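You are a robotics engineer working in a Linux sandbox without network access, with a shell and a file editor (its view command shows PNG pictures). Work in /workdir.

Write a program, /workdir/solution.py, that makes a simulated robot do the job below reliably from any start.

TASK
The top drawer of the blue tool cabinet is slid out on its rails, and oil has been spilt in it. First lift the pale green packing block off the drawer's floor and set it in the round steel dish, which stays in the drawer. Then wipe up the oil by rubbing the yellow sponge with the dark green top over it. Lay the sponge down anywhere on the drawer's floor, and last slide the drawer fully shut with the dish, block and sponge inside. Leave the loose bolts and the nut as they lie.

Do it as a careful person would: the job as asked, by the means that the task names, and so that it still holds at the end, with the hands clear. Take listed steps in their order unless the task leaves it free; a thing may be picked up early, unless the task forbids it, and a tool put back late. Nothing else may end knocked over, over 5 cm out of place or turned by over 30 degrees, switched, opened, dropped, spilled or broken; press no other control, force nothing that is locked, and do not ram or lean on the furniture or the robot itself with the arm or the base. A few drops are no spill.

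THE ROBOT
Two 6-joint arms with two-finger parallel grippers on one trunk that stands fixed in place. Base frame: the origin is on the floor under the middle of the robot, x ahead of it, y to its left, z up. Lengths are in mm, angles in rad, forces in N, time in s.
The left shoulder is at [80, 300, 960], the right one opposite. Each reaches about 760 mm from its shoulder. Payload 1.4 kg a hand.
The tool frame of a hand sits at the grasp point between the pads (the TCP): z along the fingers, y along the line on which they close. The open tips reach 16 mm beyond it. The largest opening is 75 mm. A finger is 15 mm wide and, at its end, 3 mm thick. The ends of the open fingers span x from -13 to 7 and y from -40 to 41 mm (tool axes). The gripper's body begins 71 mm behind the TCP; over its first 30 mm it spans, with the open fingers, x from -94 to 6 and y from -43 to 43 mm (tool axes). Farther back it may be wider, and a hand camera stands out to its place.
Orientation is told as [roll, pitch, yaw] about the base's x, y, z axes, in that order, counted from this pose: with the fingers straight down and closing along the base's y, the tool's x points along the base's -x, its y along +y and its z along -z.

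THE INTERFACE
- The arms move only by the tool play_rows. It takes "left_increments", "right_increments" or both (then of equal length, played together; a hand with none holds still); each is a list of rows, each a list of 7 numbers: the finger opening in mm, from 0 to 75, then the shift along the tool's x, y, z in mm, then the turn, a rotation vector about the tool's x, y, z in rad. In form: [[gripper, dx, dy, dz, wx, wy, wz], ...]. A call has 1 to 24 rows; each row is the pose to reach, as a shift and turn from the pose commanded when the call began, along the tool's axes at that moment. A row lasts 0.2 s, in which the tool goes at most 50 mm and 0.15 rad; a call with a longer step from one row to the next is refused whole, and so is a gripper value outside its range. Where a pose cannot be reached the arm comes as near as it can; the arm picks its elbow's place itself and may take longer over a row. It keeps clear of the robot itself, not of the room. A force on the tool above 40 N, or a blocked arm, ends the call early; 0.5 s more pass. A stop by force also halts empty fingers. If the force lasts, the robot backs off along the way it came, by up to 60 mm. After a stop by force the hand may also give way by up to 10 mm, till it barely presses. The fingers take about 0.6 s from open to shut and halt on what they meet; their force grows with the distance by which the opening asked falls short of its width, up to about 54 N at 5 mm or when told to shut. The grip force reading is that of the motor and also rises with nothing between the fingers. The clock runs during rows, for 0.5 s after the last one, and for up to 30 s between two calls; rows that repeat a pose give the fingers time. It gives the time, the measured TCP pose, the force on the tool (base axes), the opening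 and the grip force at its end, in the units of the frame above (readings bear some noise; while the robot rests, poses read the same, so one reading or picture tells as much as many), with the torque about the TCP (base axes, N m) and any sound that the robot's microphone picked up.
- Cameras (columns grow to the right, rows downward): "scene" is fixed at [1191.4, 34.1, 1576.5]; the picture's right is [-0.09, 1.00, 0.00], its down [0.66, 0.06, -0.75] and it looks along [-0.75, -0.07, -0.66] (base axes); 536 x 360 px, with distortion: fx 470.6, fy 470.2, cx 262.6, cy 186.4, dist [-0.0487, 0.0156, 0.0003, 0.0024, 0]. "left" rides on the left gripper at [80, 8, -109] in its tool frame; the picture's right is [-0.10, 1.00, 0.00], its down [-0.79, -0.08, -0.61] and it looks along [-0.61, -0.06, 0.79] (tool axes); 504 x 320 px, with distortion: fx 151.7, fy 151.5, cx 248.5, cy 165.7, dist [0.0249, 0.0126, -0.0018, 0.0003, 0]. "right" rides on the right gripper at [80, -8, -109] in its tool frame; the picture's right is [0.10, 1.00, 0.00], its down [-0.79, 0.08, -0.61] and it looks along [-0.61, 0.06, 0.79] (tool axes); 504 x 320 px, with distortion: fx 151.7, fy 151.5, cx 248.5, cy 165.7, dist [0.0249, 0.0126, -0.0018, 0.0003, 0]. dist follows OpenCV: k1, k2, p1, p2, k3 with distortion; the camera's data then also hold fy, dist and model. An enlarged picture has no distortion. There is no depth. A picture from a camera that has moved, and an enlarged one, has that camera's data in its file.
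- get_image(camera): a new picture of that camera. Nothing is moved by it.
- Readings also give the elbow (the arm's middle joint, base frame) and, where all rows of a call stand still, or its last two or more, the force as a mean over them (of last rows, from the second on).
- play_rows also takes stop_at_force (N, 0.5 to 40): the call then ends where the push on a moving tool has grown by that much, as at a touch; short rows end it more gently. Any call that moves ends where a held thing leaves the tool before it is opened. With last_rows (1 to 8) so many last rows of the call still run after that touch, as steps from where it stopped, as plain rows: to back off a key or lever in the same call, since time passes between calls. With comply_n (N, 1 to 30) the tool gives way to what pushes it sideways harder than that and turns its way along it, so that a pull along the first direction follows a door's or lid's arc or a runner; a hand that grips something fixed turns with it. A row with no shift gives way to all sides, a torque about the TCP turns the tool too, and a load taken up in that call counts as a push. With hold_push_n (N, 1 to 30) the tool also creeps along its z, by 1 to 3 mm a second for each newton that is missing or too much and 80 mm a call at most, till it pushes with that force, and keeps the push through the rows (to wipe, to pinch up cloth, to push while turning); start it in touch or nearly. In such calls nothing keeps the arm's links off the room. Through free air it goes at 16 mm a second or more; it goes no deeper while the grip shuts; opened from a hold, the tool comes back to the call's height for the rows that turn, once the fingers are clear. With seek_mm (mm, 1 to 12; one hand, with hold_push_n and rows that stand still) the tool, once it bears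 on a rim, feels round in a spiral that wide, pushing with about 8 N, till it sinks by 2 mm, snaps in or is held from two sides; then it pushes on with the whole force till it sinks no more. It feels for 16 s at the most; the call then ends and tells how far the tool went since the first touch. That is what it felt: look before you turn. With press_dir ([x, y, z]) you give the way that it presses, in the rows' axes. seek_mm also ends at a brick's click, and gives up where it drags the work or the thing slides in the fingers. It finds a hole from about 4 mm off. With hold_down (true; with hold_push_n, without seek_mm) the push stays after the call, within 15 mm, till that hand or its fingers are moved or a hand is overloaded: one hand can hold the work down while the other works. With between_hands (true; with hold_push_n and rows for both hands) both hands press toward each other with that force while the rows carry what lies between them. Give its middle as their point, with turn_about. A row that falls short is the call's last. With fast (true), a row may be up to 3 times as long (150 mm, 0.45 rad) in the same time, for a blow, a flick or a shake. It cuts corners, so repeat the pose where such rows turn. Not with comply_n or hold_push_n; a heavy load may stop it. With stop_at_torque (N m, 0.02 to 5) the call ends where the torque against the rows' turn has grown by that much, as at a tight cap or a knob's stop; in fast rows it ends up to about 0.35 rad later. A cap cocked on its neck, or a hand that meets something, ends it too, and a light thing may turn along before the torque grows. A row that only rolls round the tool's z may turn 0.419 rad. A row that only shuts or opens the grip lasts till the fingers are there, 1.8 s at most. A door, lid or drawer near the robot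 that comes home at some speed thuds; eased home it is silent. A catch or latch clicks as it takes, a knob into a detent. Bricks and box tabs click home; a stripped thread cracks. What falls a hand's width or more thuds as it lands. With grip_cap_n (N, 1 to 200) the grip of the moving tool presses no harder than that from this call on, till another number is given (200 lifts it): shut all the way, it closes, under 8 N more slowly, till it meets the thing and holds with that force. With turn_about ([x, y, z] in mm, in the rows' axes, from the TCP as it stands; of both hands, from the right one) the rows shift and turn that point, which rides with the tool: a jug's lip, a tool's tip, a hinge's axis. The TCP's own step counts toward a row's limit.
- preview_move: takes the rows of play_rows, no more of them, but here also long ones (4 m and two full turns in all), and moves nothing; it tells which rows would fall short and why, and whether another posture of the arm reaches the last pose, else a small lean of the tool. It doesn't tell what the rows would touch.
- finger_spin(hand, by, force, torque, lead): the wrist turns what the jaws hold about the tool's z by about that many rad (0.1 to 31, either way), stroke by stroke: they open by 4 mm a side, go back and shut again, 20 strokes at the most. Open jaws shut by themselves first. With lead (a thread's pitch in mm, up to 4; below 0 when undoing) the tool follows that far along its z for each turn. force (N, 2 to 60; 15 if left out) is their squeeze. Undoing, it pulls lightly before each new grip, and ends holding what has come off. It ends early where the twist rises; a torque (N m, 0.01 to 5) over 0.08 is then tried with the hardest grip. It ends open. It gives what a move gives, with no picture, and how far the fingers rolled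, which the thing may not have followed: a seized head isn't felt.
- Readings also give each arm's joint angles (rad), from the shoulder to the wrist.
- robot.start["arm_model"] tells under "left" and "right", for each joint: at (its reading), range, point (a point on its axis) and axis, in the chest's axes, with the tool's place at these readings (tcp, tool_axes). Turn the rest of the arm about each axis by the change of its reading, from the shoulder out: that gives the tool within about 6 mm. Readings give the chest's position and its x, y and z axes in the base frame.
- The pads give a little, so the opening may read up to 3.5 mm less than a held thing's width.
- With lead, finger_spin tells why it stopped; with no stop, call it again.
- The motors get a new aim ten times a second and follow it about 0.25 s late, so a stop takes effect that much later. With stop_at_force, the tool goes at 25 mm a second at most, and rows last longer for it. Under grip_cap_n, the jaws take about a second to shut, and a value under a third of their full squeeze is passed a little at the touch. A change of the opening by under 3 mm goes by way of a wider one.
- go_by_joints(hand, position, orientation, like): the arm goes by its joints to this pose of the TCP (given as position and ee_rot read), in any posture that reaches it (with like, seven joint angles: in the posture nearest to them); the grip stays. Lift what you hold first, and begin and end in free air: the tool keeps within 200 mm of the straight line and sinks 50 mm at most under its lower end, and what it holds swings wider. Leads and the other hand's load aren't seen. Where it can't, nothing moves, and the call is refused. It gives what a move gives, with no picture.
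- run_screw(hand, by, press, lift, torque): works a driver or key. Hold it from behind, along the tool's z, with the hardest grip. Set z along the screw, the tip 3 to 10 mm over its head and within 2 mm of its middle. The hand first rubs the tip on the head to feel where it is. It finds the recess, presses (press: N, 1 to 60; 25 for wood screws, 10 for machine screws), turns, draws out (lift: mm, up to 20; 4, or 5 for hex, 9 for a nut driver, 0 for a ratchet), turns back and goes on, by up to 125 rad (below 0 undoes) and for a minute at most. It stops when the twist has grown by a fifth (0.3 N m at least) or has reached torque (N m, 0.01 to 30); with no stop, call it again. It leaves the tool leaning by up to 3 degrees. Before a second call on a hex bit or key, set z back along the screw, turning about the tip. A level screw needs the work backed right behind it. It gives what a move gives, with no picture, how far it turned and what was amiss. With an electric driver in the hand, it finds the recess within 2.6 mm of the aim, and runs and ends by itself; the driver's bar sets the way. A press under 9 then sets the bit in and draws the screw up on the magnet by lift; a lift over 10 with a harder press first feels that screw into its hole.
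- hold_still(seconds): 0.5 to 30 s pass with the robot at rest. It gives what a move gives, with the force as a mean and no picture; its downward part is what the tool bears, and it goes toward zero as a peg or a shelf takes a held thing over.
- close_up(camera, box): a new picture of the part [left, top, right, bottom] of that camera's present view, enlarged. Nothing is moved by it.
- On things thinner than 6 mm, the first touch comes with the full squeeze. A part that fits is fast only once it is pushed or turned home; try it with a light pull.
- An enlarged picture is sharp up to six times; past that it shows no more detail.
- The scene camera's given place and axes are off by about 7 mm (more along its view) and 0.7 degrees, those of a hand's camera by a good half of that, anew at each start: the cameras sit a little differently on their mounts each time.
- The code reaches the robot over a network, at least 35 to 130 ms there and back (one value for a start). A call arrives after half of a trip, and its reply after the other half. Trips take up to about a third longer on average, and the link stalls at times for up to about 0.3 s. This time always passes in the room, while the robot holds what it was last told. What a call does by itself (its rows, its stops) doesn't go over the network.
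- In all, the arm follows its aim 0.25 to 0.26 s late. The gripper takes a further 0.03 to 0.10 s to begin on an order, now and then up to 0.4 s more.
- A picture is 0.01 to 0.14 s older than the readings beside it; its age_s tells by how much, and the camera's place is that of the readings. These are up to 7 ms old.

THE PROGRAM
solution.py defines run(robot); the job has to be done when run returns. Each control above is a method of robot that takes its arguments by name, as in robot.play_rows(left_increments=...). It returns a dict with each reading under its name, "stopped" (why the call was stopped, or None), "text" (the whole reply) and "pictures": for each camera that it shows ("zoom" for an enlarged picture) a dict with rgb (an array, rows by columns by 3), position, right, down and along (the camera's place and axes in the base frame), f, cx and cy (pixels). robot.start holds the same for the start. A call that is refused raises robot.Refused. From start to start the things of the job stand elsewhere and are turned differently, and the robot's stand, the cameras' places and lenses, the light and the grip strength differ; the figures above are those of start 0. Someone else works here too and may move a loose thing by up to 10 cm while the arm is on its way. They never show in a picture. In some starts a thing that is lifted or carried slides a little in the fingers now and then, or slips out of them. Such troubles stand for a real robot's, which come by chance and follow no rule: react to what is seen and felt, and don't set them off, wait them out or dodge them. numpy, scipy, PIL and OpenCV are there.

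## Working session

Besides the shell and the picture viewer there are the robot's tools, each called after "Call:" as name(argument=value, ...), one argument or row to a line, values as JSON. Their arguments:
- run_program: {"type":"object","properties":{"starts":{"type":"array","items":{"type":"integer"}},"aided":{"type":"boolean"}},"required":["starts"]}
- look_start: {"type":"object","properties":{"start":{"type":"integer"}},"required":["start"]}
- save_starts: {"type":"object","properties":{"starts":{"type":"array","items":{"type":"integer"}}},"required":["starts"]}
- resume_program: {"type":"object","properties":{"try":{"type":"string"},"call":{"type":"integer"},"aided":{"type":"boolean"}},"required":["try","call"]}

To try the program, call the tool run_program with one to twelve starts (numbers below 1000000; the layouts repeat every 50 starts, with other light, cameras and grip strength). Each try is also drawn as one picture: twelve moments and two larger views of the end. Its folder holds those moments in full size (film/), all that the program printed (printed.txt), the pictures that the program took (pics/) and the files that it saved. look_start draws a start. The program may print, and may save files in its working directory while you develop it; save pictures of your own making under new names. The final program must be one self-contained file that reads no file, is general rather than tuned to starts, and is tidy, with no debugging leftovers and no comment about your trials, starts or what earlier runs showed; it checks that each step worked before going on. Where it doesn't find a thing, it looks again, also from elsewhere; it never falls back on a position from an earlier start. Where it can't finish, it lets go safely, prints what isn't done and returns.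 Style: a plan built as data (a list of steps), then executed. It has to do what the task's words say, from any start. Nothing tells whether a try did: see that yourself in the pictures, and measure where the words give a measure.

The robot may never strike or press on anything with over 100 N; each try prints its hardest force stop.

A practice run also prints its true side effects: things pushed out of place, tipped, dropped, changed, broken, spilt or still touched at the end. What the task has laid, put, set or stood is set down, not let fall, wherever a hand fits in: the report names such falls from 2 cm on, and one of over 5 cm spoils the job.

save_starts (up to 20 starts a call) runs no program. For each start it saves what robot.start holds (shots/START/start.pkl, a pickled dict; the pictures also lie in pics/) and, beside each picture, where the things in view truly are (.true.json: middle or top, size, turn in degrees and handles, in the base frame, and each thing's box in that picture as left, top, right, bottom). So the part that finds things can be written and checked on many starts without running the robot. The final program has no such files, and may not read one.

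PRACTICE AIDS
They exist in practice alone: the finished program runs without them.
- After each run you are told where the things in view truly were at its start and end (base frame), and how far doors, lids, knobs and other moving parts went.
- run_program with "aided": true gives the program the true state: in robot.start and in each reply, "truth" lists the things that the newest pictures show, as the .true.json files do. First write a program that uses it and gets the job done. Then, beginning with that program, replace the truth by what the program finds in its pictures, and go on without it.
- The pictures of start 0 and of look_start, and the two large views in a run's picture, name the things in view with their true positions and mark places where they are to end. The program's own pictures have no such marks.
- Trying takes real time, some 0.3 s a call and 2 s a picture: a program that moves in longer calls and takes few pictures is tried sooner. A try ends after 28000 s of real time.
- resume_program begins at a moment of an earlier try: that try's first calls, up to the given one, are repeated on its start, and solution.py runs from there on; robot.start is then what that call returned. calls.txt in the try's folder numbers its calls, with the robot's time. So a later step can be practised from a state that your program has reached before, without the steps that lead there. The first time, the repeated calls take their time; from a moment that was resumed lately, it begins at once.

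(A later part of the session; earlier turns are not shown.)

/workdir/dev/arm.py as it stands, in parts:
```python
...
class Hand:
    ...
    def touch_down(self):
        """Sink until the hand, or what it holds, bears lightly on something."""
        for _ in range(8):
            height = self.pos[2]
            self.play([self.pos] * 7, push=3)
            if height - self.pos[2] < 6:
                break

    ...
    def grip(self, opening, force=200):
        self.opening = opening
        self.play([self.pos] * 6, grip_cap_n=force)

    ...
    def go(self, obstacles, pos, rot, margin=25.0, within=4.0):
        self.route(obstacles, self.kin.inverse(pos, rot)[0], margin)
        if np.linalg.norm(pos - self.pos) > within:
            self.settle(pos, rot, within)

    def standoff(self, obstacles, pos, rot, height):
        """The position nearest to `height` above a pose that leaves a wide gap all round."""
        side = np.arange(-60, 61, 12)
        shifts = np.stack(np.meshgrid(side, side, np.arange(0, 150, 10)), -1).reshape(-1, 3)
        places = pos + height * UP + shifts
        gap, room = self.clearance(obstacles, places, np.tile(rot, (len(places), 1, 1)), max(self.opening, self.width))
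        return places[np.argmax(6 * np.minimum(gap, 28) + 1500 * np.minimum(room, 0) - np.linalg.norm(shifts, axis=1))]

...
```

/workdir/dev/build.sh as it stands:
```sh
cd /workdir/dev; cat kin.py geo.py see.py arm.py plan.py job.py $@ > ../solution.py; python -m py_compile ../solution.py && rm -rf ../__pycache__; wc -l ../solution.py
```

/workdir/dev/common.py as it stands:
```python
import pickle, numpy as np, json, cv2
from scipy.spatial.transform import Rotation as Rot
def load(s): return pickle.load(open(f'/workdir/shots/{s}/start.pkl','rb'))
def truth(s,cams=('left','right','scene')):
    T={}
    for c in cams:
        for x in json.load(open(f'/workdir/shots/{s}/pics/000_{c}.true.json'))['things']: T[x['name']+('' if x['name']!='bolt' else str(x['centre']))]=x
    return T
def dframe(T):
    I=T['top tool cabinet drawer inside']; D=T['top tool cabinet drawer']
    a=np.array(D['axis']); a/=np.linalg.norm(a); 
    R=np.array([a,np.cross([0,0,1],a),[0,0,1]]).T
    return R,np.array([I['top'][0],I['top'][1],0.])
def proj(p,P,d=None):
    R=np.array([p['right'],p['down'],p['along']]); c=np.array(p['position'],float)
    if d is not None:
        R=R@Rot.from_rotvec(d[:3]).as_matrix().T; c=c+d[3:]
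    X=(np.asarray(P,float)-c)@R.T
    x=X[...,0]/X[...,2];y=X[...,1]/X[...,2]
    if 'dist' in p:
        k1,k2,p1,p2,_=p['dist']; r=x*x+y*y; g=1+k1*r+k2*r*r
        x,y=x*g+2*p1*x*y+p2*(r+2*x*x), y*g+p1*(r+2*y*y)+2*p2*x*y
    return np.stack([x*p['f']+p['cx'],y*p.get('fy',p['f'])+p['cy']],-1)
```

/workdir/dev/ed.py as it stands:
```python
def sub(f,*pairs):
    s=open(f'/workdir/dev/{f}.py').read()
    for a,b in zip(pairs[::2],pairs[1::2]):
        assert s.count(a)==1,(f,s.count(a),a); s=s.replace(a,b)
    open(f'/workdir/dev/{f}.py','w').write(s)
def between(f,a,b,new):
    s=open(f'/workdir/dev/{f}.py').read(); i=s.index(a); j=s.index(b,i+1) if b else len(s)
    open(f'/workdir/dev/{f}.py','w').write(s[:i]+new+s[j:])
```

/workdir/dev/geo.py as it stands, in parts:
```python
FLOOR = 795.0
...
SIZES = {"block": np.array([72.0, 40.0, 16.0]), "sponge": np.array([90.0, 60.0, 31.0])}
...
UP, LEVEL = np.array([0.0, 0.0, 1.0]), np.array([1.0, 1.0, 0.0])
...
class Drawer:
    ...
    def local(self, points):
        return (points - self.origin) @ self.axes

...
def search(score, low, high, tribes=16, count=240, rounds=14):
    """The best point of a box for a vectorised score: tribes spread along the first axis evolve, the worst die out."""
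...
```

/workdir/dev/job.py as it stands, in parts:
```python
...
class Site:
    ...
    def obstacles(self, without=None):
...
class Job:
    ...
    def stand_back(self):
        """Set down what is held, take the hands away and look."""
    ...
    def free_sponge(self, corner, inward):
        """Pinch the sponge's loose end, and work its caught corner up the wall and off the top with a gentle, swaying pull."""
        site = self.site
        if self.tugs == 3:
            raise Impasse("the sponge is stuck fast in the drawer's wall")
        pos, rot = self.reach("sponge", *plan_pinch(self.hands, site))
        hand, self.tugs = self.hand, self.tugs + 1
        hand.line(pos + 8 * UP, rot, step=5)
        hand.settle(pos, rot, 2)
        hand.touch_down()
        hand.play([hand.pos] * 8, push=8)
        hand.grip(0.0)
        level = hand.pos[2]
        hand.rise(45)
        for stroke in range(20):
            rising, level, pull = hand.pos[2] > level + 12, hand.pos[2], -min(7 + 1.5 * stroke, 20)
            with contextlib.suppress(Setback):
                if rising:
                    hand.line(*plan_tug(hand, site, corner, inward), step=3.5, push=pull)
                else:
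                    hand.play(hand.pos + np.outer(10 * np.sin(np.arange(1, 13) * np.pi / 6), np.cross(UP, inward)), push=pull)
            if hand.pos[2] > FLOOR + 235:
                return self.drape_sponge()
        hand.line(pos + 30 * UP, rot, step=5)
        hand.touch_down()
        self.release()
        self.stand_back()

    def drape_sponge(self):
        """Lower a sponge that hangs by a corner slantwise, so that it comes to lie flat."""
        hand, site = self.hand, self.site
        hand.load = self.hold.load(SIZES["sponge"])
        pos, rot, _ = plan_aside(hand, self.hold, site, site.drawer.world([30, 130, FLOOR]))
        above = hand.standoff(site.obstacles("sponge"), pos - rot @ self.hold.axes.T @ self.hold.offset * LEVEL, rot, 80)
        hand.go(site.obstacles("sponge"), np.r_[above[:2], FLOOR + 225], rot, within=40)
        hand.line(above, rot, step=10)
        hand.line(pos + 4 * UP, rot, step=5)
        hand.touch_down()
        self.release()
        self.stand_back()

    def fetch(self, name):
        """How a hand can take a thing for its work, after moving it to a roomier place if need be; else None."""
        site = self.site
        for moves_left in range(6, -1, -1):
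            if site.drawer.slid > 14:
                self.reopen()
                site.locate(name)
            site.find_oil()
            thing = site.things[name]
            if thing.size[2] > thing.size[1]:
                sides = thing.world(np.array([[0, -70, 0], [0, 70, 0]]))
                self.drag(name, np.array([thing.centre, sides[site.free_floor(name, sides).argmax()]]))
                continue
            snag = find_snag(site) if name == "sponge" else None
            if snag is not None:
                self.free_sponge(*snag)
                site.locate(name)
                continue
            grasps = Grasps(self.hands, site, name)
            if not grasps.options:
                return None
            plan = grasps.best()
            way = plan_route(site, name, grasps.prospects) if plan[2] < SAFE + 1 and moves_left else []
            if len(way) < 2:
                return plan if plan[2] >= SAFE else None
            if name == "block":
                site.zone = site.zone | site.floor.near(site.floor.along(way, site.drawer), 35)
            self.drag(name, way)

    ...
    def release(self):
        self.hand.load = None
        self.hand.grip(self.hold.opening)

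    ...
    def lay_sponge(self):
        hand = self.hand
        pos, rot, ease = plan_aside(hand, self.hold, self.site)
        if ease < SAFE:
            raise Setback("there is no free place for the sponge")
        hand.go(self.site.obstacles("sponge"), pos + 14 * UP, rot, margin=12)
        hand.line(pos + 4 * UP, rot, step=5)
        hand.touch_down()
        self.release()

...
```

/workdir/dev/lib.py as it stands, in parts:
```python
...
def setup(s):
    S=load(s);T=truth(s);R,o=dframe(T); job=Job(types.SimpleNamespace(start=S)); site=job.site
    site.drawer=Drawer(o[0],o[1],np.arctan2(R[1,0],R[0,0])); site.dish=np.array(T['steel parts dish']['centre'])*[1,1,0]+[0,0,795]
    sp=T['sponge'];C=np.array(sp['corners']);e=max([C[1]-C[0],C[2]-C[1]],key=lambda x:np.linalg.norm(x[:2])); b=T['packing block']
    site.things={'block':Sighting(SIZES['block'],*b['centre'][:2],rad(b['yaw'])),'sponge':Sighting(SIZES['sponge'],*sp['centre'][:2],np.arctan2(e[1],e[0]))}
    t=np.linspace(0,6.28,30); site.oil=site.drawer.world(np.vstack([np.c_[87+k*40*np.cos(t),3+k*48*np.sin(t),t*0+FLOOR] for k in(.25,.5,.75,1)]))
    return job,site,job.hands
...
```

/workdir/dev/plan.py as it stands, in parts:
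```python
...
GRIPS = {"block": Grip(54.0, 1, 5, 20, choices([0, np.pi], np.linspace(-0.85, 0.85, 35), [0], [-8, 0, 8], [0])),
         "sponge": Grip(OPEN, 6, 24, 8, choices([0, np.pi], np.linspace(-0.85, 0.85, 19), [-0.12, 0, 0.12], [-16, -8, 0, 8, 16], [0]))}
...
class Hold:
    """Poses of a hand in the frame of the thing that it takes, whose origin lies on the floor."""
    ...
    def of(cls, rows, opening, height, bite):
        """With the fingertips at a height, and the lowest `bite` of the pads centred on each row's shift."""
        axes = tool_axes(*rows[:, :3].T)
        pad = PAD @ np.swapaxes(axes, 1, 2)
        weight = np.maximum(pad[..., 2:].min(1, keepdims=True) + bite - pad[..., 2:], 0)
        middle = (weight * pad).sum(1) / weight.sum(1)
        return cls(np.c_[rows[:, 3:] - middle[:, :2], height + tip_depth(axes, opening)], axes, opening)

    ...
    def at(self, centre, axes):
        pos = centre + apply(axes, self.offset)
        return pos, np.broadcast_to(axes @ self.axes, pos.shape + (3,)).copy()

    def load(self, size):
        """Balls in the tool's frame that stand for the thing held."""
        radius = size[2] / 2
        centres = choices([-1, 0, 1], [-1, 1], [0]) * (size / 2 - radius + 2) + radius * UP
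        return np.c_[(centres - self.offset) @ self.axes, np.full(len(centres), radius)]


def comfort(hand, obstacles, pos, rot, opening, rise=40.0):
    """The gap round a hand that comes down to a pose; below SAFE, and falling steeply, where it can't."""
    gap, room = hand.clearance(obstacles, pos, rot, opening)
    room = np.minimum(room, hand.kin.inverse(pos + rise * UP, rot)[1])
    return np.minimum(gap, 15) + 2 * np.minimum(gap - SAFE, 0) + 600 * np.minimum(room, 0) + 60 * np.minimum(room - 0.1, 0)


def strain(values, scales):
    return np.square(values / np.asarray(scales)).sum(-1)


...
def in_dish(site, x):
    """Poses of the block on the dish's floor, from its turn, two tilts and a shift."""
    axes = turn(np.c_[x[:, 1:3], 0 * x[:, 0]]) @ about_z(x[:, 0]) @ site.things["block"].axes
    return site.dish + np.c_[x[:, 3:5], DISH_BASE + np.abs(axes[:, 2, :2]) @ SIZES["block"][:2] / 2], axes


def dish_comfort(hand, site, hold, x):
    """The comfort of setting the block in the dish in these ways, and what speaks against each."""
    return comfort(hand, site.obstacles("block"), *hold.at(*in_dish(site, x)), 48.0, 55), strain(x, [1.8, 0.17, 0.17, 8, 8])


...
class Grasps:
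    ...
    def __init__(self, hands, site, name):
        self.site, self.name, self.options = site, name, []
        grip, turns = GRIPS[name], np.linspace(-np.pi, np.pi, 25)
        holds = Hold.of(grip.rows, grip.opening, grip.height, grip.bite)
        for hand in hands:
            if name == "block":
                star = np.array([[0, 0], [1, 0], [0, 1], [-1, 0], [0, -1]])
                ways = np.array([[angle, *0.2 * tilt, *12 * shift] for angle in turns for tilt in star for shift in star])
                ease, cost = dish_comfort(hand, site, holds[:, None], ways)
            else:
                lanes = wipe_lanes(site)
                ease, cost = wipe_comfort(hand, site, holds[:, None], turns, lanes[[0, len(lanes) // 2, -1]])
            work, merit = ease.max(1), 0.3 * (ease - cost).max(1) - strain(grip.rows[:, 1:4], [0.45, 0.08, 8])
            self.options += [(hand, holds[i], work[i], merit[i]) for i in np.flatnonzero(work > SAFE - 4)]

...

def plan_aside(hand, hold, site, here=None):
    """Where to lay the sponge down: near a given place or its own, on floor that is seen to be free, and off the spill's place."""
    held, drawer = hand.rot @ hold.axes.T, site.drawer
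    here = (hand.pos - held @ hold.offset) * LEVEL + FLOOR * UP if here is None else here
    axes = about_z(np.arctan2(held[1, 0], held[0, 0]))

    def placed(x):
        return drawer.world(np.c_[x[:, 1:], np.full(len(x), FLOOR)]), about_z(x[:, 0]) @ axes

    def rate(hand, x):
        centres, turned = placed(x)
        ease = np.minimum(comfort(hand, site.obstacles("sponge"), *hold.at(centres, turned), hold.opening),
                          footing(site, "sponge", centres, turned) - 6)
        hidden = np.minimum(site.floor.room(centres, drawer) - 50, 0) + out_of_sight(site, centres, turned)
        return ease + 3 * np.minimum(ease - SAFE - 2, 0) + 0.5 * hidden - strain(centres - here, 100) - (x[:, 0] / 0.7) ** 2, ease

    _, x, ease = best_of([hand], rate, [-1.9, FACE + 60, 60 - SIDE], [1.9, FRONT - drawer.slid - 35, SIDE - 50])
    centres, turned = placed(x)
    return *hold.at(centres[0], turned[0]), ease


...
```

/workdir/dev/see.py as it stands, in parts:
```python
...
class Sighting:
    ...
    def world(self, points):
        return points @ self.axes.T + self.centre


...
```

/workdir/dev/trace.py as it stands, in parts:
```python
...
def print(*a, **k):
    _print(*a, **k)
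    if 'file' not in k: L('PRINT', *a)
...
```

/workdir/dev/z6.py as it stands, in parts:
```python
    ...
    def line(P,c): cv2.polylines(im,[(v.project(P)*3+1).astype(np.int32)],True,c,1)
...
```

```bash
cd /workdir/dev; cat > z9.py <<'E'
from lib import *
s=35
job,site,H=setup(s); l=lambda p:site.drawer.local(p)[:2].round(); grip=GRIPS['block']
for pm,tm,sm in((.85,.2,12),(.85,.35,14),(1.1,.35,14),(.85,.35,20),(1.1,.5,20),(.85,.6,20)):
  for h in H:
    def f(x):
        rows=np.c_[0*x[:,0],x[:,5],0*x[:,0],x[:,6],0*x[:,0]]
        hold=Hold.of(rows,grip.opening,grip.height,grip.bite); y=x[:,:5].copy()
        y[:,1:3]/=np.maximum(np.linalg.norm(y[:,1:3],axis=1,keepdims=True)/tm,1); y[:,3:5]/=np.maximum(np.linalg.norm(y[:,3:5],axis=1,keepdims=True)/sm,1)
        return dish_comfort(h,site,hold,y)[0]
    sp=np.array([np.pi,tm,tm,sm,sm,pm,12]); x,e=search(f,-sp,sp); print(pm,tm,sm,h.side,round(e,1),x.round(2))
E
python z9.py
```

```text
0.85 0.2 12 left -53.4 [ -2.36  -0.2   -0.19  -6.86 -12.    -0.83  -6.19]
0.85 0.2 12 right -2.4 [ -2.18   0.14  -0.2  -11.91  -4.39  -0.76 -11.97]
0.85 0.35 14 left -41.9 [-2.33 -0.09 -0.35  0.89 -5.92 -0.64 -2.63]
0.85 0.35 14 right 1.4 [ -2.15   0.21  -0.35 -11.03  -9.02  -0.62  -9.3 ]
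1.1 0.35 14 left -37.8 [ -2.34  -0.35   0.1   -8.08 -10.77  -1.1   -6.8 ]
1.1 0.35 14 right 1.4 [ -2.18   0.21  -0.34 -13.73 -14.    -0.62 -10.45]
0.85 0.35 20 left -34.6 [ -2.34  -0.14  -0.35  -9.36 -19.01  -0.65   7.8 ]
0.85 0.35 20 right 3.2 [ -2.13   0.21  -0.34 -14.81 -14.24  -0.62  -3.43]
1.1 0.5 20 left -25.0 [ -2.34  -0.1   -0.49   4.39 -14.26  -0.52  11.4 ]
1.1 0.5 20 right 6.9 [ -2.03   0.27  -0.5  -13.88 -19.84  -0.51   0.75]
0.85 0.6 20 left -14.0 [ -2.28   0.    -0.6   -3.04 -17.32  -0.4   11.42]
0.85 0.6 20 right 8.7 [ -2.24   0.51  -0.59 -17.19 -18.12  -0.42   4.35]
```

```bash
cd /workdir/dev; python - <<'E'
from ed import *
sub('plan','''                star = np.array([[0, 0], [1, 0], [0, 1], [-1, 0], [0, -1]])
                ways = np.array([[angle, *0.2 * tilt, *12 * shift] for angle in turns for tilt in star for shift in star])
''','''                x, y, _ = hand.kin.base - site.dish
                star = np.array([[0, 0], [1, 0], [0, 1], [-1, 0], [0, -1], [1.6, 0]]) @ [[x, y], [-y, x]] / np.hypot(x, y)
                ways = np.array([[angle, -0.2 * dy, 0.2 * dx, *12 * shift] for angle in turns for dx, dy in star for shift in star])
''','''    return comfort(hand, site.obstacles("block"), *hold.at(*in_dish(site, x)), 48.0, 55), strain''',
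'''    pos, rot = hold.at(*in_dish(site, x))
    return comfort(hand, site.obstacles("block"), pos + 4 * UP, rot, 48.0, 51), strain''')
E
python z9.py | grep right; OMP_NUM_THREADS=1 python f9.py block '[35,26,34,2,27,0,12]'; OMP_NUM_THREADS=1 python f9.py sponge '[35]'
```

```text
0.85 0.2 12 right 1.7 [ -2.15   0.12  -0.18  -9.31  -7.62  -0.77 -12.  ]
0.85 0.35 14 right 4.8 [ -2.11   0.23  -0.35 -11.49 -10.92  -0.62  -9.64]
1.1 0.35 14 right 4.6 [ -2.11   0.17  -0.34  -8.88 -13.07  -0.63  -9.65]
0.85 0.35 20 right 6.7 [ -2.08   0.18  -0.34 -16.96 -19.85  -0.64  -2.13]
1.1 0.5 20 right 9.3 [ -2.     0.26  -0.43 -12.35 -18.68  -0.52   1.94]
0.85 0.6 20 right 10.6 [ -2.24   0.5   -0.5  -17.92 -16.49  -0.45   3.29]
35 146,-52 24 | r e15 t33 r12 136,-62 109,-74 dry 8/8 | r e5 t35 r21 69,-94 49,-94 19,-74 -11,-14 -11,26 -1,46 -1,55 dry 12/12 | r e15 t19 r-19 -11,85 -21,95 -81,115 dry 23/23 = r e6 t40 r0 59s
26 157,-71 36 | r e5 t33 r18 117,-81 77,-101 27,-81 dry 35/12 = l e14 t43 r0 26s
34 136,-54 -46 = r e7 t40 r0 9s
 2 140,-69 -90 | l e15 t33 r-6 140,-79 110,-99 dry 7/7 = l e15 t34 r0 26s
27 148,-74 -29 | r e5 t38 r20 118,-94 103,-94 dry 15/11 | l e15 t33 r-16 93,-94 13,-54 -7,-14 -7,26 1,41 dry 14/13 = l e15 t40 r0 42s
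 0 148,-67 41 | l e15 t26 r-18 98,-87 48,-87 28,-77 dry 28/4 = l e15 t14 r0 27s
12 145,-51 -32 | l e7 t33 r-3 145,-81 125,-91 65,-91 45,-81 dry -1/-1 = l e15 t20 r0 28s
35 139,140 61 | r e15 t16 r-1 119,130 89,130 69,120 = r e15 t38 r0 13s
```

```bash
cd /workdir/dev; python - <<'E'
from ed import *
between('job','            if hand.pos[2] > FLOOR + 235:','    def fetch(','''            if hand.pos[2] > FLOOR + 235:
                break
        with contextlib.suppress(Setback):
            if hand.pos[2] > FLOOR + 235:
                self.drape_sponge()
            else:
                hand.line(pos + 30 * UP, rot, step=5)
        hand.touch_down()
        self.release()
        self.stand_back()

    def drape_sponge(self):
        """Lower a sponge that hangs by a corner slantwise, so that it comes to lie flat."""
        hand, site = self.hand, self.site
        hand.load = self.hold.load(SIZES["sponge"])
        pos, rot, _ = plan_aside(hand, self.hold, site, site.drawer.world([30, 130, FLOOR]), 30)
        above = hand.standoff(site.obstacles("sponge"), pos - rot @ self.hold.axes.T @ self.hold.offset * LEVEL, rot, 80)
        hand.go(site.obstacles("sponge"), np.r_[above[:2], FLOOR + 225], rot, within=40)
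        hand.line(above, rot, step=10)
        hand.line(pos + 4 * UP, rot, step=5)

''')
sub('job','''        pos, rot, ease = plan_aside(hand, self.hold, self.site)
''','''        pos, rot, ease = plan_aside(hand, self.hold, self.site, hand.pos - hand.rot @ self.hold.axes.T @ self.hold.offset, 100)
''')
sub('plan','''def plan_aside(hand, hold, site, here=None):
    """Where to lay the sponge down: near a given place or its own, on floor that is seen to be free, and off the spill's place."""''',
'''def plan_aside(hand, hold, site, near, leeway):
    """Where to lay the sponge down: near a given place, on floor that is seen to be free, and off the spill's place."""''',
'''    here = (hand.pos - held @ hold.offset) * LEVEL + FLOOR * UP if here is None else here
''','','strain(centres - here, 100)','strain((centres - near) * LEVEL, leeway)')
E
sh build.sh trace.py; cd ..; OMP_NUM_THREADS=1 timeout 280 python dev/mock.py 37 2>&1 | tail -4 & OMP_NUM_THREADS=1 timeout 280 python dev/mock.py 35 2>&1 | tail -4; wait
```

```text
1628 ../solution.py
The job is done.
35 calls 200 67s {'slid': 375, 'wiped': 8}
Trying to set the packing block in the dish: no hand has room at the block
The job is done.
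37 calls 171 88s {'slid': 375, 'wiped': 3}
```

Call:
run_program(
  starts=[85,84,77,54,62,98,90,61,87,57,53,78],
)

```text
start 85: the program ran to its end; ended at 620 s after 300 calls; force stops 0; side effects: sponge was laid on the spill, not wiped over it; picture: runs/043_start85/film.png
truly, at the start (base frame, mm): packing block middle [568.0, -13.0, 803.0], turned 159.0 degrees; steel parts dish middle [677.0, 66.0, 816.0], turned 121.0 degrees; sponge middle [437.0, -154.0, 811.0]; top tool cabinet drawer inside top [634.0, -153.0, 795.0], turned -135.0 degrees; top tool cabinet drawer middle [562.0, -82.0, 838.0], slid to 375.0 (shut 0.0, open 375.0); bolt middle [525.0, -348.0, 803.0], turned -106.0 degrees; nut middle [643.0, -232.0, 799.0], turned -115.0 degrees; bolt middle [751.0, -143.0, 803.0], turned -131.0 degrees; plastic cup middle [806.0, -382.0, 1010.0], turned -135.0 degrees
truly, at the end (base frame, mm): packing block middle [585.0, -307.0, 803.0], turned 156.0 degrees; steel parts dish middle [679.0, 65.0, 816.0], turned 121.0 degrees; sponge middle [438.0, -155.0, 811.0]; top tool cabinet drawer inside top [635.0, -154.0, 795.0], turned -135.0 degrees; top tool cabinet drawer middle [564.0, -83.0, 838.0], slid to 373.4 (shut 0.0, open 375.0); bolt middle [526.0, -350.0, 803.0], turned -106.0 degrees
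truly, parts that move: top tool cabinet drawer slides from 0 (shut) to 375 (open) mm: 375 at the start, 373.4 to 375 on the way, 373.4 at the end
Trying to set the packing block in the dish: the hand has no room in the dish
Trying to set the packing block in the dish: the hand has no room in the dish
Trying to set the packing block in the dish: the hand has no room in the dish
Trying to set the packing block in the dish: the hand has no room in the dish
Trying to set the packing block in the dish: no hand can take the block to the dish
Trying to set the packing block in the dish: no hand can take the block to the dish
Trying to set the packing block in the dish: no hand can take the block to the dish
Trying to set the packing block in the dish: no hand can take the block to the dish
Not done: set the packing block in the dish; wipe up the oil and lay the sponge down; slide the drawer shut

start 84: the program ran to its end; ended at 573 s after 312 calls; force stops 0; side effects: none; picture: runs/043_start84/film.png
truly, at the start (base frame, mm): packing block middle [505.0, 52.0, 803.0], turned 89.0 degrees; steel parts dish middle [655.0, 98.0, 816.0], turned -133.0 degrees; sponge middle [368.0, -199.0, 811.0]; top tool cabinet drawer inside top [563.0, -82.0, 795.0], turned -135.0 degrees; top tool cabinet drawer middle [492.0, -11.0, 838.0], slid to 375.0 (shut 0.0, open 375.0); bolt middle [454.0, -278.0, 803.0], turned -106.0 degrees; nut middle [573.0, -161.0, 799.0], turned -115.0 degrees; bolt middle [680.0, -73.0, 803.0], turned -131.0 degrees; plastic cup middle [735.0, -311.0, 1010.0], turned -135.0 degrees; second tool cabinet drawer middle [757.0, -276.0, 687.0], slid to 0.0 (shut 0.0, open 375.0)
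truly, at the end (base frame, mm): top tool cabinet drawer middle [757.0, -276.0, 838.0], slid to -0.0 (shut 0.0, open 375.0)
truly, parts that move: top tool cabinet drawer slides from 0 (shut) to 375 (open) mm: 375 at the start, 0 to 375 on the way, -0 at the end; second tool cabinet drawer slides from 0 (shut) to 375 (open) mm: 0 at the start, 0 to 0 on the way, 0 at the end; third tool cabinet drawer slides from 0 (shut) to 375 (open) mm: 0 at the start, 0 to 0 on the way, 0 at the end
Trying to set the packing block in the dish: the hand has no room in the dish
Trying to set the packing block in the dish: the hand has no room in the dish
Trying to set the packing block in the dish: the hand has no room in the dish
The job is done.

start 77: the program ran to its end; ended at 627 s after 352 calls; force stops 0; side effects: sponge was laid on the spill, not wiped over it; picture: runs/043_start77/film.png
truly, at the start (base frame, mm): packing block middle [510.0, 146.0, 803.0], turned -74.0 degrees; steel parts dish middle [672.0, 193.0, 816.0], turned 21.0 degrees; sponge middle [358.0, -148.0, 811.0]; top tool cabinet drawer inside top [563.0, -11.0, 795.0], turned -135.0 degrees; top tool cabinet drawer middle [492.0, 60.0, 838.0], slid to 375.0 (shut 0.0, open 375.0); bolt middle [454.0, -207.0, 803.0], turned -106.0 degrees; nut middle [573.0, -90.0, 799.0], turned -115.0 degrees
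truly, at the end (base frame, mm): packing block middle [592.0, 6.0, 803.0], turned -23.0 degrees; steel parts dish middle [674.0, 191.0, 816.0], turned 21.0 degrees; sponge middle [360.0, -150.0, 811.0]; top tool cabinet drawer inside top [565.0, -13.0, 795.0], turned -135.0 degrees; top tool cabinet drawer middle [494.0, 58.0, 838.0], slid to 372.3 (shut 0.0, open 375.0); bolt middle [456.0, -209.0, 803.0], turned -106.0 degrees
truly, parts that move: top tool cabinet drawer slides from 0 (shut) to 375 (open) mm: 375 at the start, 372.3 to 375 on the way, 372.3 at the end; third tool cabinet drawer slides from 0 (shut) to 375 (open) mm: 0 at the start, 0 to 0 on the way, 0 at the end
Trying to set the packing block in the dish: the left arm stopped: stopped in row 15 (left hand): the held thing left the tool; the commanded pose is now the measured one
Trying to set the packing block in the dish: the left arm stopped: stopped in row 7 (left hand): the held thing left the tool; the commanded pose is now the measured one
Trying to set the packing block in the dish: the fingers didn't get down beside the block
Trying to set the packing block in the dish: the fingers didn't get down beside the block
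Trying to set the packing block in the dish: the fingers didn't get down beside the block
Trying to set the packing block in the dish: the fingers didn't get down beside the block
Trying to set the packing block in the dish: the fingers didn't get down beside the block
Trying to set the packing block in the dish: the block is slipping
Not done: set the packing block in the dish; wipe up the oil and lay the sponge down; slide the drawer shut

start 54: the program ran to its end; ended at 536 s after 282 calls; force stops 0; side effects: none; picture: runs/043_start54/film.png
truly, at the start (base frame, mm): packing block middle [501.0, -64.0, 803.0], turned 92.0 degrees; steel parts dish middle [412.0, 79.0, 816.0], turned -145.0 degrees; sponge middle [680.0, -136.0, 811.0]; top tool cabinet drawer inside top [648.0, -3.0, 795.0], turned -45.0 degrees; top tool cabinet drawer middle [577.0, -74.0, 838.0], slid to 375.0 (shut 0.0, open 375.0); index card middle [728.0, 304.0, 961.0], turned -45.0 degrees; rubber stamp middle [778.0, 467.0, 997.0], turned -45.0 degrees
truly, at the end (base frame, mm): sponge middle [798.0, 325.0, 811.0]; top tool cabinet drawer middle [842.0, 191.0, 838.0], slid to -0.0 (shut 0.0, open 375.0)
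truly, parts that move: top tool cabinet drawer slides from 0 (shut) to 375 (open) mm: 375 at the start, 0 to 375 on the way, -0 at the end; second tool cabinet drawer slides from 0 (shut) to 375 (open) mm: 0 at the start, 0 to 0 on the way, 0 at the end
Trying to set the packing block in the dish: the left arm stopped: stopped in row 3 (left hand): the arm was blocked (hand on something outside); the commanded pose is now the measured one
Trying to slide the drawer shut: the left arm stopped: stopped in row 9 (left hand): the arm was blocked (hand on something outside); the commanded pose is now the measured one
The job is done.

start 62: the program ran to its end; ended at 559 s after 347 calls; force stops 0; side effects: none; picture: runs/043_start62/film.png
truly, at the start (base frame, mm): packing block middle [461.0, 141.0, 803.0], turned 148.0 degrees; steel parts dish middle [513.0, 303.0, 816.0], turned -109.0 degrees; sponge middle [569.0, -152.0, 811.0]; top tool cabinet drawer inside top [606.0, 90.0, 795.0], turned -90.0 degrees; top tool cabinet drawer middle [505.0, 90.0, 838.0], slid to 375.0 (shut 0.0, open 375.0); bolt middle [682.0, 180.0, 803.0], turned -86.0 degrees; nut middle [669.0, 41.0, 799.0], turned -70.0 degrees; bolt middle [667.0, -125.0, 803.0], turned -61.0 degrees; index card middle [880.0, 250.0, 961.0], turned -90.0 degrees
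truly, at the end (base frame, mm): packing block middle [466.0, 331.0, 817.0], turned -136.0 degrees; steel parts dish middle [483.0, 315.0, 816.0], turned -101.0 degrees; sponge middle [589.0, 155.0, 811.0]; top tool cabinet drawer inside top [607.0, 90.0, 795.0], turned -90.0 degrees; top tool cabinet drawer middle [507.0, 90.0, 838.0], slid to 373.6 (shut 0.0, open 375.0)
truly, parts that move: top tool cabinet drawer slides from 0 (shut) to 375 (open) mm: 375 at the start, 373.6 to 375 on the way, 373.6 at the end; third tool cabinet drawer slides from 0 (shut) to 375 (open) mm: 0 at the start, 0 to 0 on the way, 0 at the end
Not done: slide the drawer shut

start 98: the program did not end by itself; ended at 26 s after 16 calls; force stops 0; side effects: sponge was laid on the spill, not wiped over it; picture: runs/043_start98/film.png
truly, at the start (base frame, mm): packing block middle [428.0, 2.0, 803.0], turned -102.0 degrees; steel parts dish middle [366.0, 148.0, 816.0], turned -36.0 degrees; sponge middle [618.0, -161.0, 811.0]; top tool cabinet drawer inside top [577.0, 68.0, 795.0], turned -45.0 degrees; top tool cabinet drawer middle [506.0, -3.0, 838.0], slid to 375.0 (shut 0.0, open 375.0); bolt middle [568.0, 185.0, 803.0], turned -41.0 degrees; nut middle [656.0, 78.0, 799.0], turned -25.0 degrees; index card middle [658.0, 375.0, 961.0], turned -45.0 degrees; second tool cabinet drawer middle [771.0, 262.0, 687.0], slid to 0.0 (shut 0.0, open 375.0); plastic cup middle [806.0, 240.0, 1010.0], turned -45.0 degrees
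truly, at the end (base frame, mm): packing block middle [428.0, 2.0, 803.0], turned -102.0 degrees; steel parts dish middle [366.0, 148.0, 816.0], turned -36.0 degrees; sponge middle [618.0, -161.0, 811.0]; top tool cabinet drawer inside top [577.0, 68.0, 795.0], turned -45.0 degrees; top tool cabinet drawer middle [506.0, -3.0, 838.0], slid to 375.0 (shut 0.0, open 375.0); index card middle [658.0, 375.0, 961.0], turned -45.0 degrees; bolt middle [568.0, 185.0, 803.0], turned -41.0 degrees
truly, parts that move: top tool cabinet drawer slides from 0 (shut) to 375 (open) mm: 375 at the start, 375 to 375 on the way, 375 at the end; second tool cabinet drawer slides from 0 (shut) to 375 (open) mm: 0 at the start, 0 to 0 on the way, 0 at the end

start 90: the program ran to its end; ended at 778 s after 334 calls; force stops 0; side effects: none; picture: runs/043_start90/film.png
truly, at the start (base frame, mm): packing block middle [441.0, -40.0, 803.0], turned -133.0 degrees; steel parts dish middle [422.0, 111.0, 816.0], turned -136.0 degrees; sponge middle [648.0, -257.0, 811.0]; top tool cabinet drawer inside top [577.0, -3.0, 795.0], turned -45.0 degrees; top tool cabinet drawer middle [506.0, -74.0, 838.0], slid to 375.0 (shut 0.0, open 375.0); bolt middle [568.0, 115.0, 803.0], turned -41.0 degrees; index card middle [658.0, 304.0, 961.0], turned -45.0 degrees; rubber stamp middle [707.0, 467.0, 997.0], turned -45.0 degrees
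truly, at the end (base frame, mm): packing block middle [427.0, 125.0, 817.0], turned -114.0 degrees; steel parts dish middle [423.0, 112.0, 816.0], turned -136.0 degrees; sponge middle [501.0, -95.0, 827.0]; top tool cabinet drawer inside top [577.0, -2.0, 795.0], turned -45.0 degrees; top tool cabinet drawer middle [506.0, -73.0, 838.0], slid to 374.3 (shut 0.0, open 375.0); index card middle [658.0, 304.0, 961.0], turned -45.0 degrees; bolt middle [569.0, 115.0, 803.0], turned -41.0 degrees; rubber stamp middle [707.0, 467.0, 997.0], turned -45.0 degrees
truly, parts that move: top tool cabinet drawer slides from 0 (shut) to 375 (open) mm: 375 at the start, 374.1 to 375 on the way, 374.3 at the end; second tool cabinet drawer slides from 0 (shut) to 375 (open) mm: 0 at the start, 0 to 0 on the way, 0 at the end; third tool cabinet drawer slides from 0 (shut) to 375 (open) mm: 0 at the start, 0 to 0 on the way, 0 at the end
Trying to wipe up the oil and lay the sponge down: the sponge no longer lies as it did
Trying to wipe up the oil and lay the sponge down: the sponge no longer lies as it did
Trying to wipe up the oil and lay the sponge down: the sponge no longer lies as it did
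Trying to wipe up the oil and lay the sponge down: the sponge no longer lies as it did
Trying to wipe up the oil and lay the sponge down: the sponge no longer lies as it did
Trying to wipe up the oil and lay the sponge down: the sponge no longer lies as it did
Trying to wipe up the oil and lay the sponge down: the sponge no longer lies as it did
Trying to wipe up the oil and lay the sponge down: the sponge no longer lies as it did
Not done: wipe up the oil and lay the sponge down; slide the drawer shut

start 61: the program did not end by itself; ended at 62 s after 26 calls; force stops 0; side effects: sponge was laid on the spill, not wiped over it; shim block was dragged, not carried; picture: runs/043_start61/film.png
truly, at the start (base frame, mm): packing block middle [464.0, -17.0, 803.0], turned -45.0 degrees; steel parts dish middle [434.0, 147.0, 816.0], turned 41.0 degrees; sponge middle [650.0, -179.0, 811.0]; top tool cabinet drawer inside top [612.0, 33.0, 795.0], turned -45.0 degrees; top tool cabinet drawer middle [541.0, -39.0, 838.0], slid to 375.0 (shut 0.0, open 375.0); bolt middle [603.0, 150.0, 803.0], turned -41.0 degrees; index card middle [693.0, 339.0, 961.0], turned -45.0 degrees
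truly, at the end (base frame, mm): packing block middle [545.0, 40.0, 803.0], turned -48.0 degrees; steel parts dish middle [434.0, 147.0, 816.0], turned 41.0 degrees; sponge middle [650.0, -179.0, 811.0]; top tool cabinet drawer inside top [612.0, 33.0, 795.0], turned -45.0 degrees; top tool cabinet drawer middle [541.0, -39.0, 838.0], slid to 375.0 (shut 0.0, open 375.0); index card middle [693.0, 339.0, 961.0], turned -45.0 degrees; bolt middle [603.0, 150.0, 803.0], turned -41.0 degrees
truly, parts that move: top tool cabinet drawer slides from 0 (shut) to 375 (open) mm: 375 at the start, 375 to 375 on the way, 375 at the end
Trying to set the packing block in the dish: the block no longer lies as it did

start 87: the program ran to its end; ended at 721 s after 353 calls; force stops 5, the hardest at 40 N; side effects: sponge was laid on the spill, not wiped over it; picture: runs/043_start87/film.png
truly, at the start (base frame, mm): packing block middle [429.0, 18.0, 803.0], turned -45.0 degrees; steel parts dish middle [355.0, 143.0, 816.0], turned -147.0 degrees; sponge middle [663.0, -206.0, 811.0]; top tool cabinet drawer inside top [577.0, 68.0, 795.0], turned -45.0 degrees; top tool cabinet drawer middle [506.0, -3.0, 838.0], slid to 375.0 (shut 0.0, open 375.0); bolt middle [568.0, 185.0, 803.0], turned -41.0 degrees; nut middle [656.0, 78.0, 799.0], turned -25.0 degrees; index card middle [658.0, 375.0, 961.0], turned -45.0 degrees; plastic cup middle [806.0, 240.0, 1010.0], turned -45.0 degrees; second tool cabinet drawer middle [771.0, 262.0, 687.0], slid to 0.0 (shut 0.0, open 375.0)
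truly, at the end (base frame, mm): packing block middle [432.0, 161.0, 817.0], turned -46.0 degrees; steel parts dish middle [432.0, 162.0, 816.0], turned -148.0 degrees; sponge middle [728.0, -45.0, 821.0]; top tool cabinet drawer inside top [577.0, 68.0, 795.0], turned -45.0 degrees; top tool cabinet drawer middle [506.0, -3.0, 838.0], slid to 375.0 (shut 0.0, open 375.0); index card middle [658.0, 375.0, 961.0], turned -45.0 degrees; bolt middle [568.0, 185.0, 803.0], turned -41.0 degrees
truly, parts that move: top tool cabinet drawer slides from 0 (shut) to 375 (open) mm: 375 at the start, 372.6 to 375 on the way, 375 at the end; second tool cabinet drawer slides from 0 (shut) to 375 (open) mm: 0 at the start, 0 to 0 on the way, 0 at the end
Trying to wipe up the oil and lay the sponge down: the sponge no longer lies as it did
Trying to wipe up the oil and lay the sponge down: the sponge no longer lies as it did
Trying to wipe up the oil and lay the sponge down: the sponge no longer lies as it did
Trying to wipe up the oil and lay the sponge down: the sponge no longer lies as it did
Trying to wipe up the oil and lay the sponge down: the sponge no longer lies as it did
Trying to wipe up the oil and lay the sponge down: the sponge no longer lies as it did
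Trying to wipe up the oil and lay the sponge down: the sponge lies farther off than it seemed
Trying to wipe up the oil and lay the sponge down: the sponge no longer lies as it did
Not done: wipe up the oil and lay the sponge down; slide the drawer shut

start 57: the program ran to its end; ended at 492 s after 250 calls; force stops 0; side effects: none; picture: runs/043_start57/film.png
truly, at the start (base frame, mm): packing block middle [429.0, 18.0, 803.0], turned -45.0 degrees; steel parts dish middle [420.0, 214.0, 816.0], turned -139.0 degrees; sponge middle [619.0, -123.0, 811.0]; top tool cabinet drawer inside top [577.0, 68.0, 795.0], turned -45.0 degrees; top tool cabinet drawer middle [506.0, -3.0, 838.0], slid to 375.0 (shut 0.0, open 375.0); bolt middle [568.0, 185.0, 803.0], turned -41.0 degrees; index card middle [658.0, 375.0, 961.0], turned -45.0 degrees; second tool cabinet drawer middle [771.0, 262.0, 687.0], slid to 0.0 (shut 0.0, open 375.0); plastic cup middle [806.0, 240.0, 1010.0], turned -45.0 degrees
truly, at the end (base frame, mm): packing block middle [684.0, 482.0, 817.0], turned -44.0 degrees; steel parts dish middle [685.0, 479.0, 816.0], turned -139.0 degrees; sponge middle [779.0, 358.0, 811.0]; top tool cabinet drawer middle [771.0, 262.0, 838.0], slid to 0.0 (shut 0.0, open 375.0); index card middle [658.0, 375.0, 961.0], turned -45.0 degrees
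truly, parts that move: top tool cabinet drawer slides from 0 (shut) to 375 (open) mm: 375 at the start, 0 to 375 on the way, 0 at the end; second tool cabinet drawer slides from 0 (shut) to 375 (open) mm: 0 at the start, 0 to 0 on the way, 0 at the end
Trying to set the packing block in the dish: the block no longer lies as it did
The job is done.

start 53: the program ran to its end; ended at 501 s after 255 calls; force stops 0; side effects: none; picture: runs/043_start53/film.png
truly, at the start (base frame, mm): packing block middle [437.0, -38.0, 803.0], turned 5.0 degrees; steel parts dish middle [381.0, 98.0, 816.0], turned 48.0 degrees; sponge middle [611.0, -154.0, 811.0]; top tool cabinet drawer inside top [577.0, -3.0, 795.0], turned -45.0 degrees; top tool cabinet drawer middle [506.0, -74.0, 838.0], slid to 375.0 (shut 0.0, open 375.0); bolt middle [568.0, 115.0, 803.0], turned -41.0 degrees; index card middle [658.0, 304.0, 961.0], turned -45.0 degrees; rubber stamp middle [707.0, 467.0, 997.0], turned -45.0 degrees
truly, at the end (base frame, mm): packing block middle [649.0, 371.0, 817.0], turned 25.0 degrees; steel parts dish middle [646.0, 363.0, 816.0], turned 48.0 degrees; sponge middle [784.0, 298.0, 811.0]; top tool cabinet drawer middle [771.0, 191.0, 838.0], slid to 0.0 (shut 0.0, open 375.0); index card middle [658.0, 304.0, 961.0], turned -45.0 degrees; rubber stamp middle [707.0, 467.0, 997.0], turned -45.0 degrees
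truly, parts that move: top tool cabinet drawer slides from 0 (shut) to 375 (open) mm: 375 at the start, -0 to 375 on the way, 0 at the end; argon valve turns from 0 (shut) to 120 (open) degrees: 0 at the start, 0 to 0 on the way, 0 at the end
The job is done.

start 78: the program ran to its end; ended at 538 s after 339 calls; force stops 0; side effects: none; picture: runs/043_start78/film.png
truly, at the start (base frame, mm): packing block middle [450.0, 148.0, 803.0], turned -92.0 degrees; steel parts dish middle [573.0, 299.0, 816.0], turned 94.0 degrees; sponge middle [567.0, -141.0, 811.0]; top tool cabinet drawer inside top [606.0, 90.0, 795.0], turned -90.0 degrees; top tool cabinet drawer middle [505.0, 90.0, 838.0], slid to 375.0 (shut 0.0, open 375.0); bolt middle [682.0, 180.0, 803.0], turned -86.0 degrees; nut middle [669.0, 41.0, 799.0], turned -70.0 degrees; bolt middle [667.0, -125.0, 803.0], turned -61.0 degrees; index card middle [880.0, 250.0, 961.0], turned -90.0 degrees
truly, at the end (base frame, mm): packing block middle [571.0, 298.0, 817.0], turned -116.0 degrees; steel parts dish middle [573.0, 299.0, 816.0], turned 94.0 degrees; sponge middle [607.0, 151.0, 811.0]; top tool cabinet drawer inside top [606.0, 90.0, 795.0], turned -90.0 degrees; top tool cabinet drawer middle [506.0, 90.0, 838.0], slid to 374.9 (shut 0.0, open 375.0)
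truly, parts that move: top tool cabinet drawer slides from 0 (shut) to 375 (open) mm: 375 at the start, 374.8 to 375 on the way, 374.9 at the end; second tool cabinet drawer slides from 0 (shut) to 375 (open) mm: 0 at the start, 0 to 0 on the way, 0 at the end; third tool cabinet drawer slides from 0 (shut) to 375 (open) mm: 0 at the start, 0 to 0 on the way, 0 at the end
Not done: slide the drawer shut
```

```bash
cd /workdir; for s in 98 61; do echo == $s; ls runs/043_start$s; tail -5 runs/043_start$s/printed.txt; tail -4 runs/043_start$s/log.txt | cut -c1-160; tail -2 runs/043_start$s/calls.txt | cut -c1-200; done; for s in 62 78; do echo == $s; n=$(grep -n plan_push runs/043_start$s/log.txt | head -1 | cut -d: -f1); tail -n +$n runs/043_start$s/log.txt | head -24 | cut -c1-120; done
```

```text
== 98
calls.txt
film
film.png
log.txt
pics
printed.txt
solution.py
[24]  find dish [93, -206, 0]
[24]  find block ([153, -58, 0], 33, '')
[24]  find sponge ([135, 189, 0], -81, '')
[24]  oil 1552 ([51, -50], [131, 50]) [[-73, -107, 34], [-61, 40, 10], [-51, 191, 18]]
15 25.1 s get_image
16 26.2 s get_image
== 61
calls.txt
film
film.png
log.txt
pics
printed.txt
solution.py
Trying to set the packing block in the dish: the block no longer lies as it did
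[62]  find dish [45, -204, 0]
[62]  find block ([44, -54, 0], 86, '')
[62]  find sponge ([126, 179, 0], 46, '')
[62]  oil 1593 ([41, -48], [133, 50]) [[-42, 203, 7]]
25 61.8 s play_rows
26 61.9 s get_image
== 62
[435] plan_push 1.0s [271, -70, 120] tilt 73 roll -0 ease 20.0
[442]    play l 14   [309, -79, 124] err [-7, -9, 4] w 0.0 F [-1, 1, 2] 
[443]    play l 3   [309, -79, 124] err [-7, -9, 4] w 0.0 F [-1, 1, 3] 
[444]    play l 3   [309, -79, 124] err [-7, -9, 4] w 0.0 F [0, 2, 2] 
[444]    play l 3   [309, -79, 124] err [-7, -9, 4] w 0.0 F [0, 1, 2] 
[445]    play l 3   [309, -79, 124] err [-7, -9, 4] w 0.0 F [0, 1, 2] 
[446]    play l 3   [309, -79, 124] err [-7, -9, 4] w 0.0 F [0, 1, 3] 
[447]    play l 11   [307, -78, 124] err [51, -8, 4] w 0.0 F [-1, 1, 1] 
[448]    play l 6   [307, -78, 124] err [40, -8, 4] w 0.0 F [-1, 0, 1] 
[449]    play l 6   [307, -78, 124] err [40, -8, 4] w 0.0 F [0, 0, 2] 
[449]    play l 6   [307, -78, 124] err [40, -8, 4] w 0.0 F [-2, 1, 2] 
[450]    play l 6   [307, -78, 124] err [40, -8, 4] w 0.0 F [-1, 1, 2] 
[451]    play l 6   [307, -78, 124] err [40, -8, 4] w 0.0 F [-1, -1, 2] 
[452]    play l 6   [307, -78, 124] err [40, -8, 4] w 0.0 F [-1, 0, 1] 
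[452]    play l 6   [307, -78, 124] err [40, -8, 4] w 0.0 F [-1, 0, 1] 
[453]    play l 6   [307, -78, 124] err [40, -8, 4] w 0.0 F [-1, 0, 1] 
[454]    play l 6   [307, -78, 124] err [40, -8, 4] w 0.0 F [-2, 1, 0] 
[455]    play l 6   [307, -78, 124] err [40, -8, 4] w 0.0 F [0, 1, 1] 
[456]    play l 6   [307, -78, 124] err [40, -8, 4] w 0.0 F [-1, 1, 2] 
[456]    play l 6   [307, -78, 124] err [40, -8, 4] w 0.0 F [-2, 1, 1] 
[457]    play l 6   [307, -78, 124] err [40, -8, 4] w 0.0 F [-1, -1, 1] 
[458]    play l 6   [307, -78, 124] err [40, -8, 4] w 0.0 F [-1, 0, 0] 
[459]    play l 5   [307, -78, 124] err [10, -8, 4] w 0.0 F [-1, 1, 2] 
[460]    play l 5   [307, -78, 124] err [10, -8, 4] w 0.0 F [-1, 1, 2] 
== 78
[412] plan_push 1.1s [271, -68, 120] tilt 73 roll -1 ease 20.0
[420]    play l 14   [313, -69, 124] err [-3, -1, 4] w 0.0 F [2, -2, 1] 
[421]    play l 2   [313, -69, 124] err [-3, -1, 4] w 0.0 F [1, -1, 2] 
[421]    play l 2   [313, -69, 124] err [-3, -1, 4] w 0.0 F [1, 0, 3] 
[422]    play l 2   [313, -69, 124] err [-3, -1, 4] w 0.0 F [1, -1, 2] 
[423]    play l 2   [313, -69, 124] err [-3, -1, 4] w 0.0 F [-1, 0, 2] 
[424]    play l 2   [313, -69, 124] err [-3, -1, 4] w 0.0 F [0, 0, 2] 
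[425]    play l 12   [313, -69, 124] err [57, -1, 4] w 0.0 F [2, 0, 1] 
[426]    play l 6   [313, -69, 124] err [40, -1, 4] w 0.0 F [1, -1, 2] 
[427]    play l 6   [313, -69, 124] err [40, -1, 4] w 0.0 F [1, 0, 2] 
[428]    play l 6   [313, -69, 124] err [40, -1, 4] w 0.0 F [0, 0, 1] 
[428]    play l 6   [313, -69, 124] err [40, -1, 4] w 0.0 F [1, 0, 1] 
[429]    play l 6   [313, -69, 124] err [40, -1, 4] w 0.0 F [1, 0, 2] 
[430]    play l 6   [313, -69, 124] err [40, -1, 4] w 0.0 F [1, 1, 2] 
[431]    play l 6   [313, -69, 124] err [40, -1, 4] w 0.0 F [0, 0, 2] 
[431]    play l 6   [313, -69, 124] err [40, -1, 4] w 0.0 F [0, 0, 1] 
[432]    play l 6   [313, -69, 124] err [40, -1, 4] w 0.0 F [0, 0, 2] 
[433]    play l 6   [313, -69, 124] err [40, -1, 4] w 0.0 F [1, 0, 2] 
[434]    play l 6   [313, -70, 124] err [40, -1, 4] w 0.0 F [0, 0, 2] 
[435]    play l 6   [313, -70, 124] err [40, -1, 4] w 0.0 F [0, 0, 2] 
[435]    play l 6   [313, -70, 124] err [40, -1, 4] w 0.0 F [-1, 0, 1] 
[436]    play l 6   [313, -70, 124] err [40, -1, 4] w 0.0 F [1, 1, 2] 
[437]    play l 4   [313, -70, 124] err [10, -1, 4] w 0.0 F [1, 0, 1] 
[438]    play l 4   [313, -70, 124] err [10, -1, 4] w 0.0 F [0, 0, 1] 
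```

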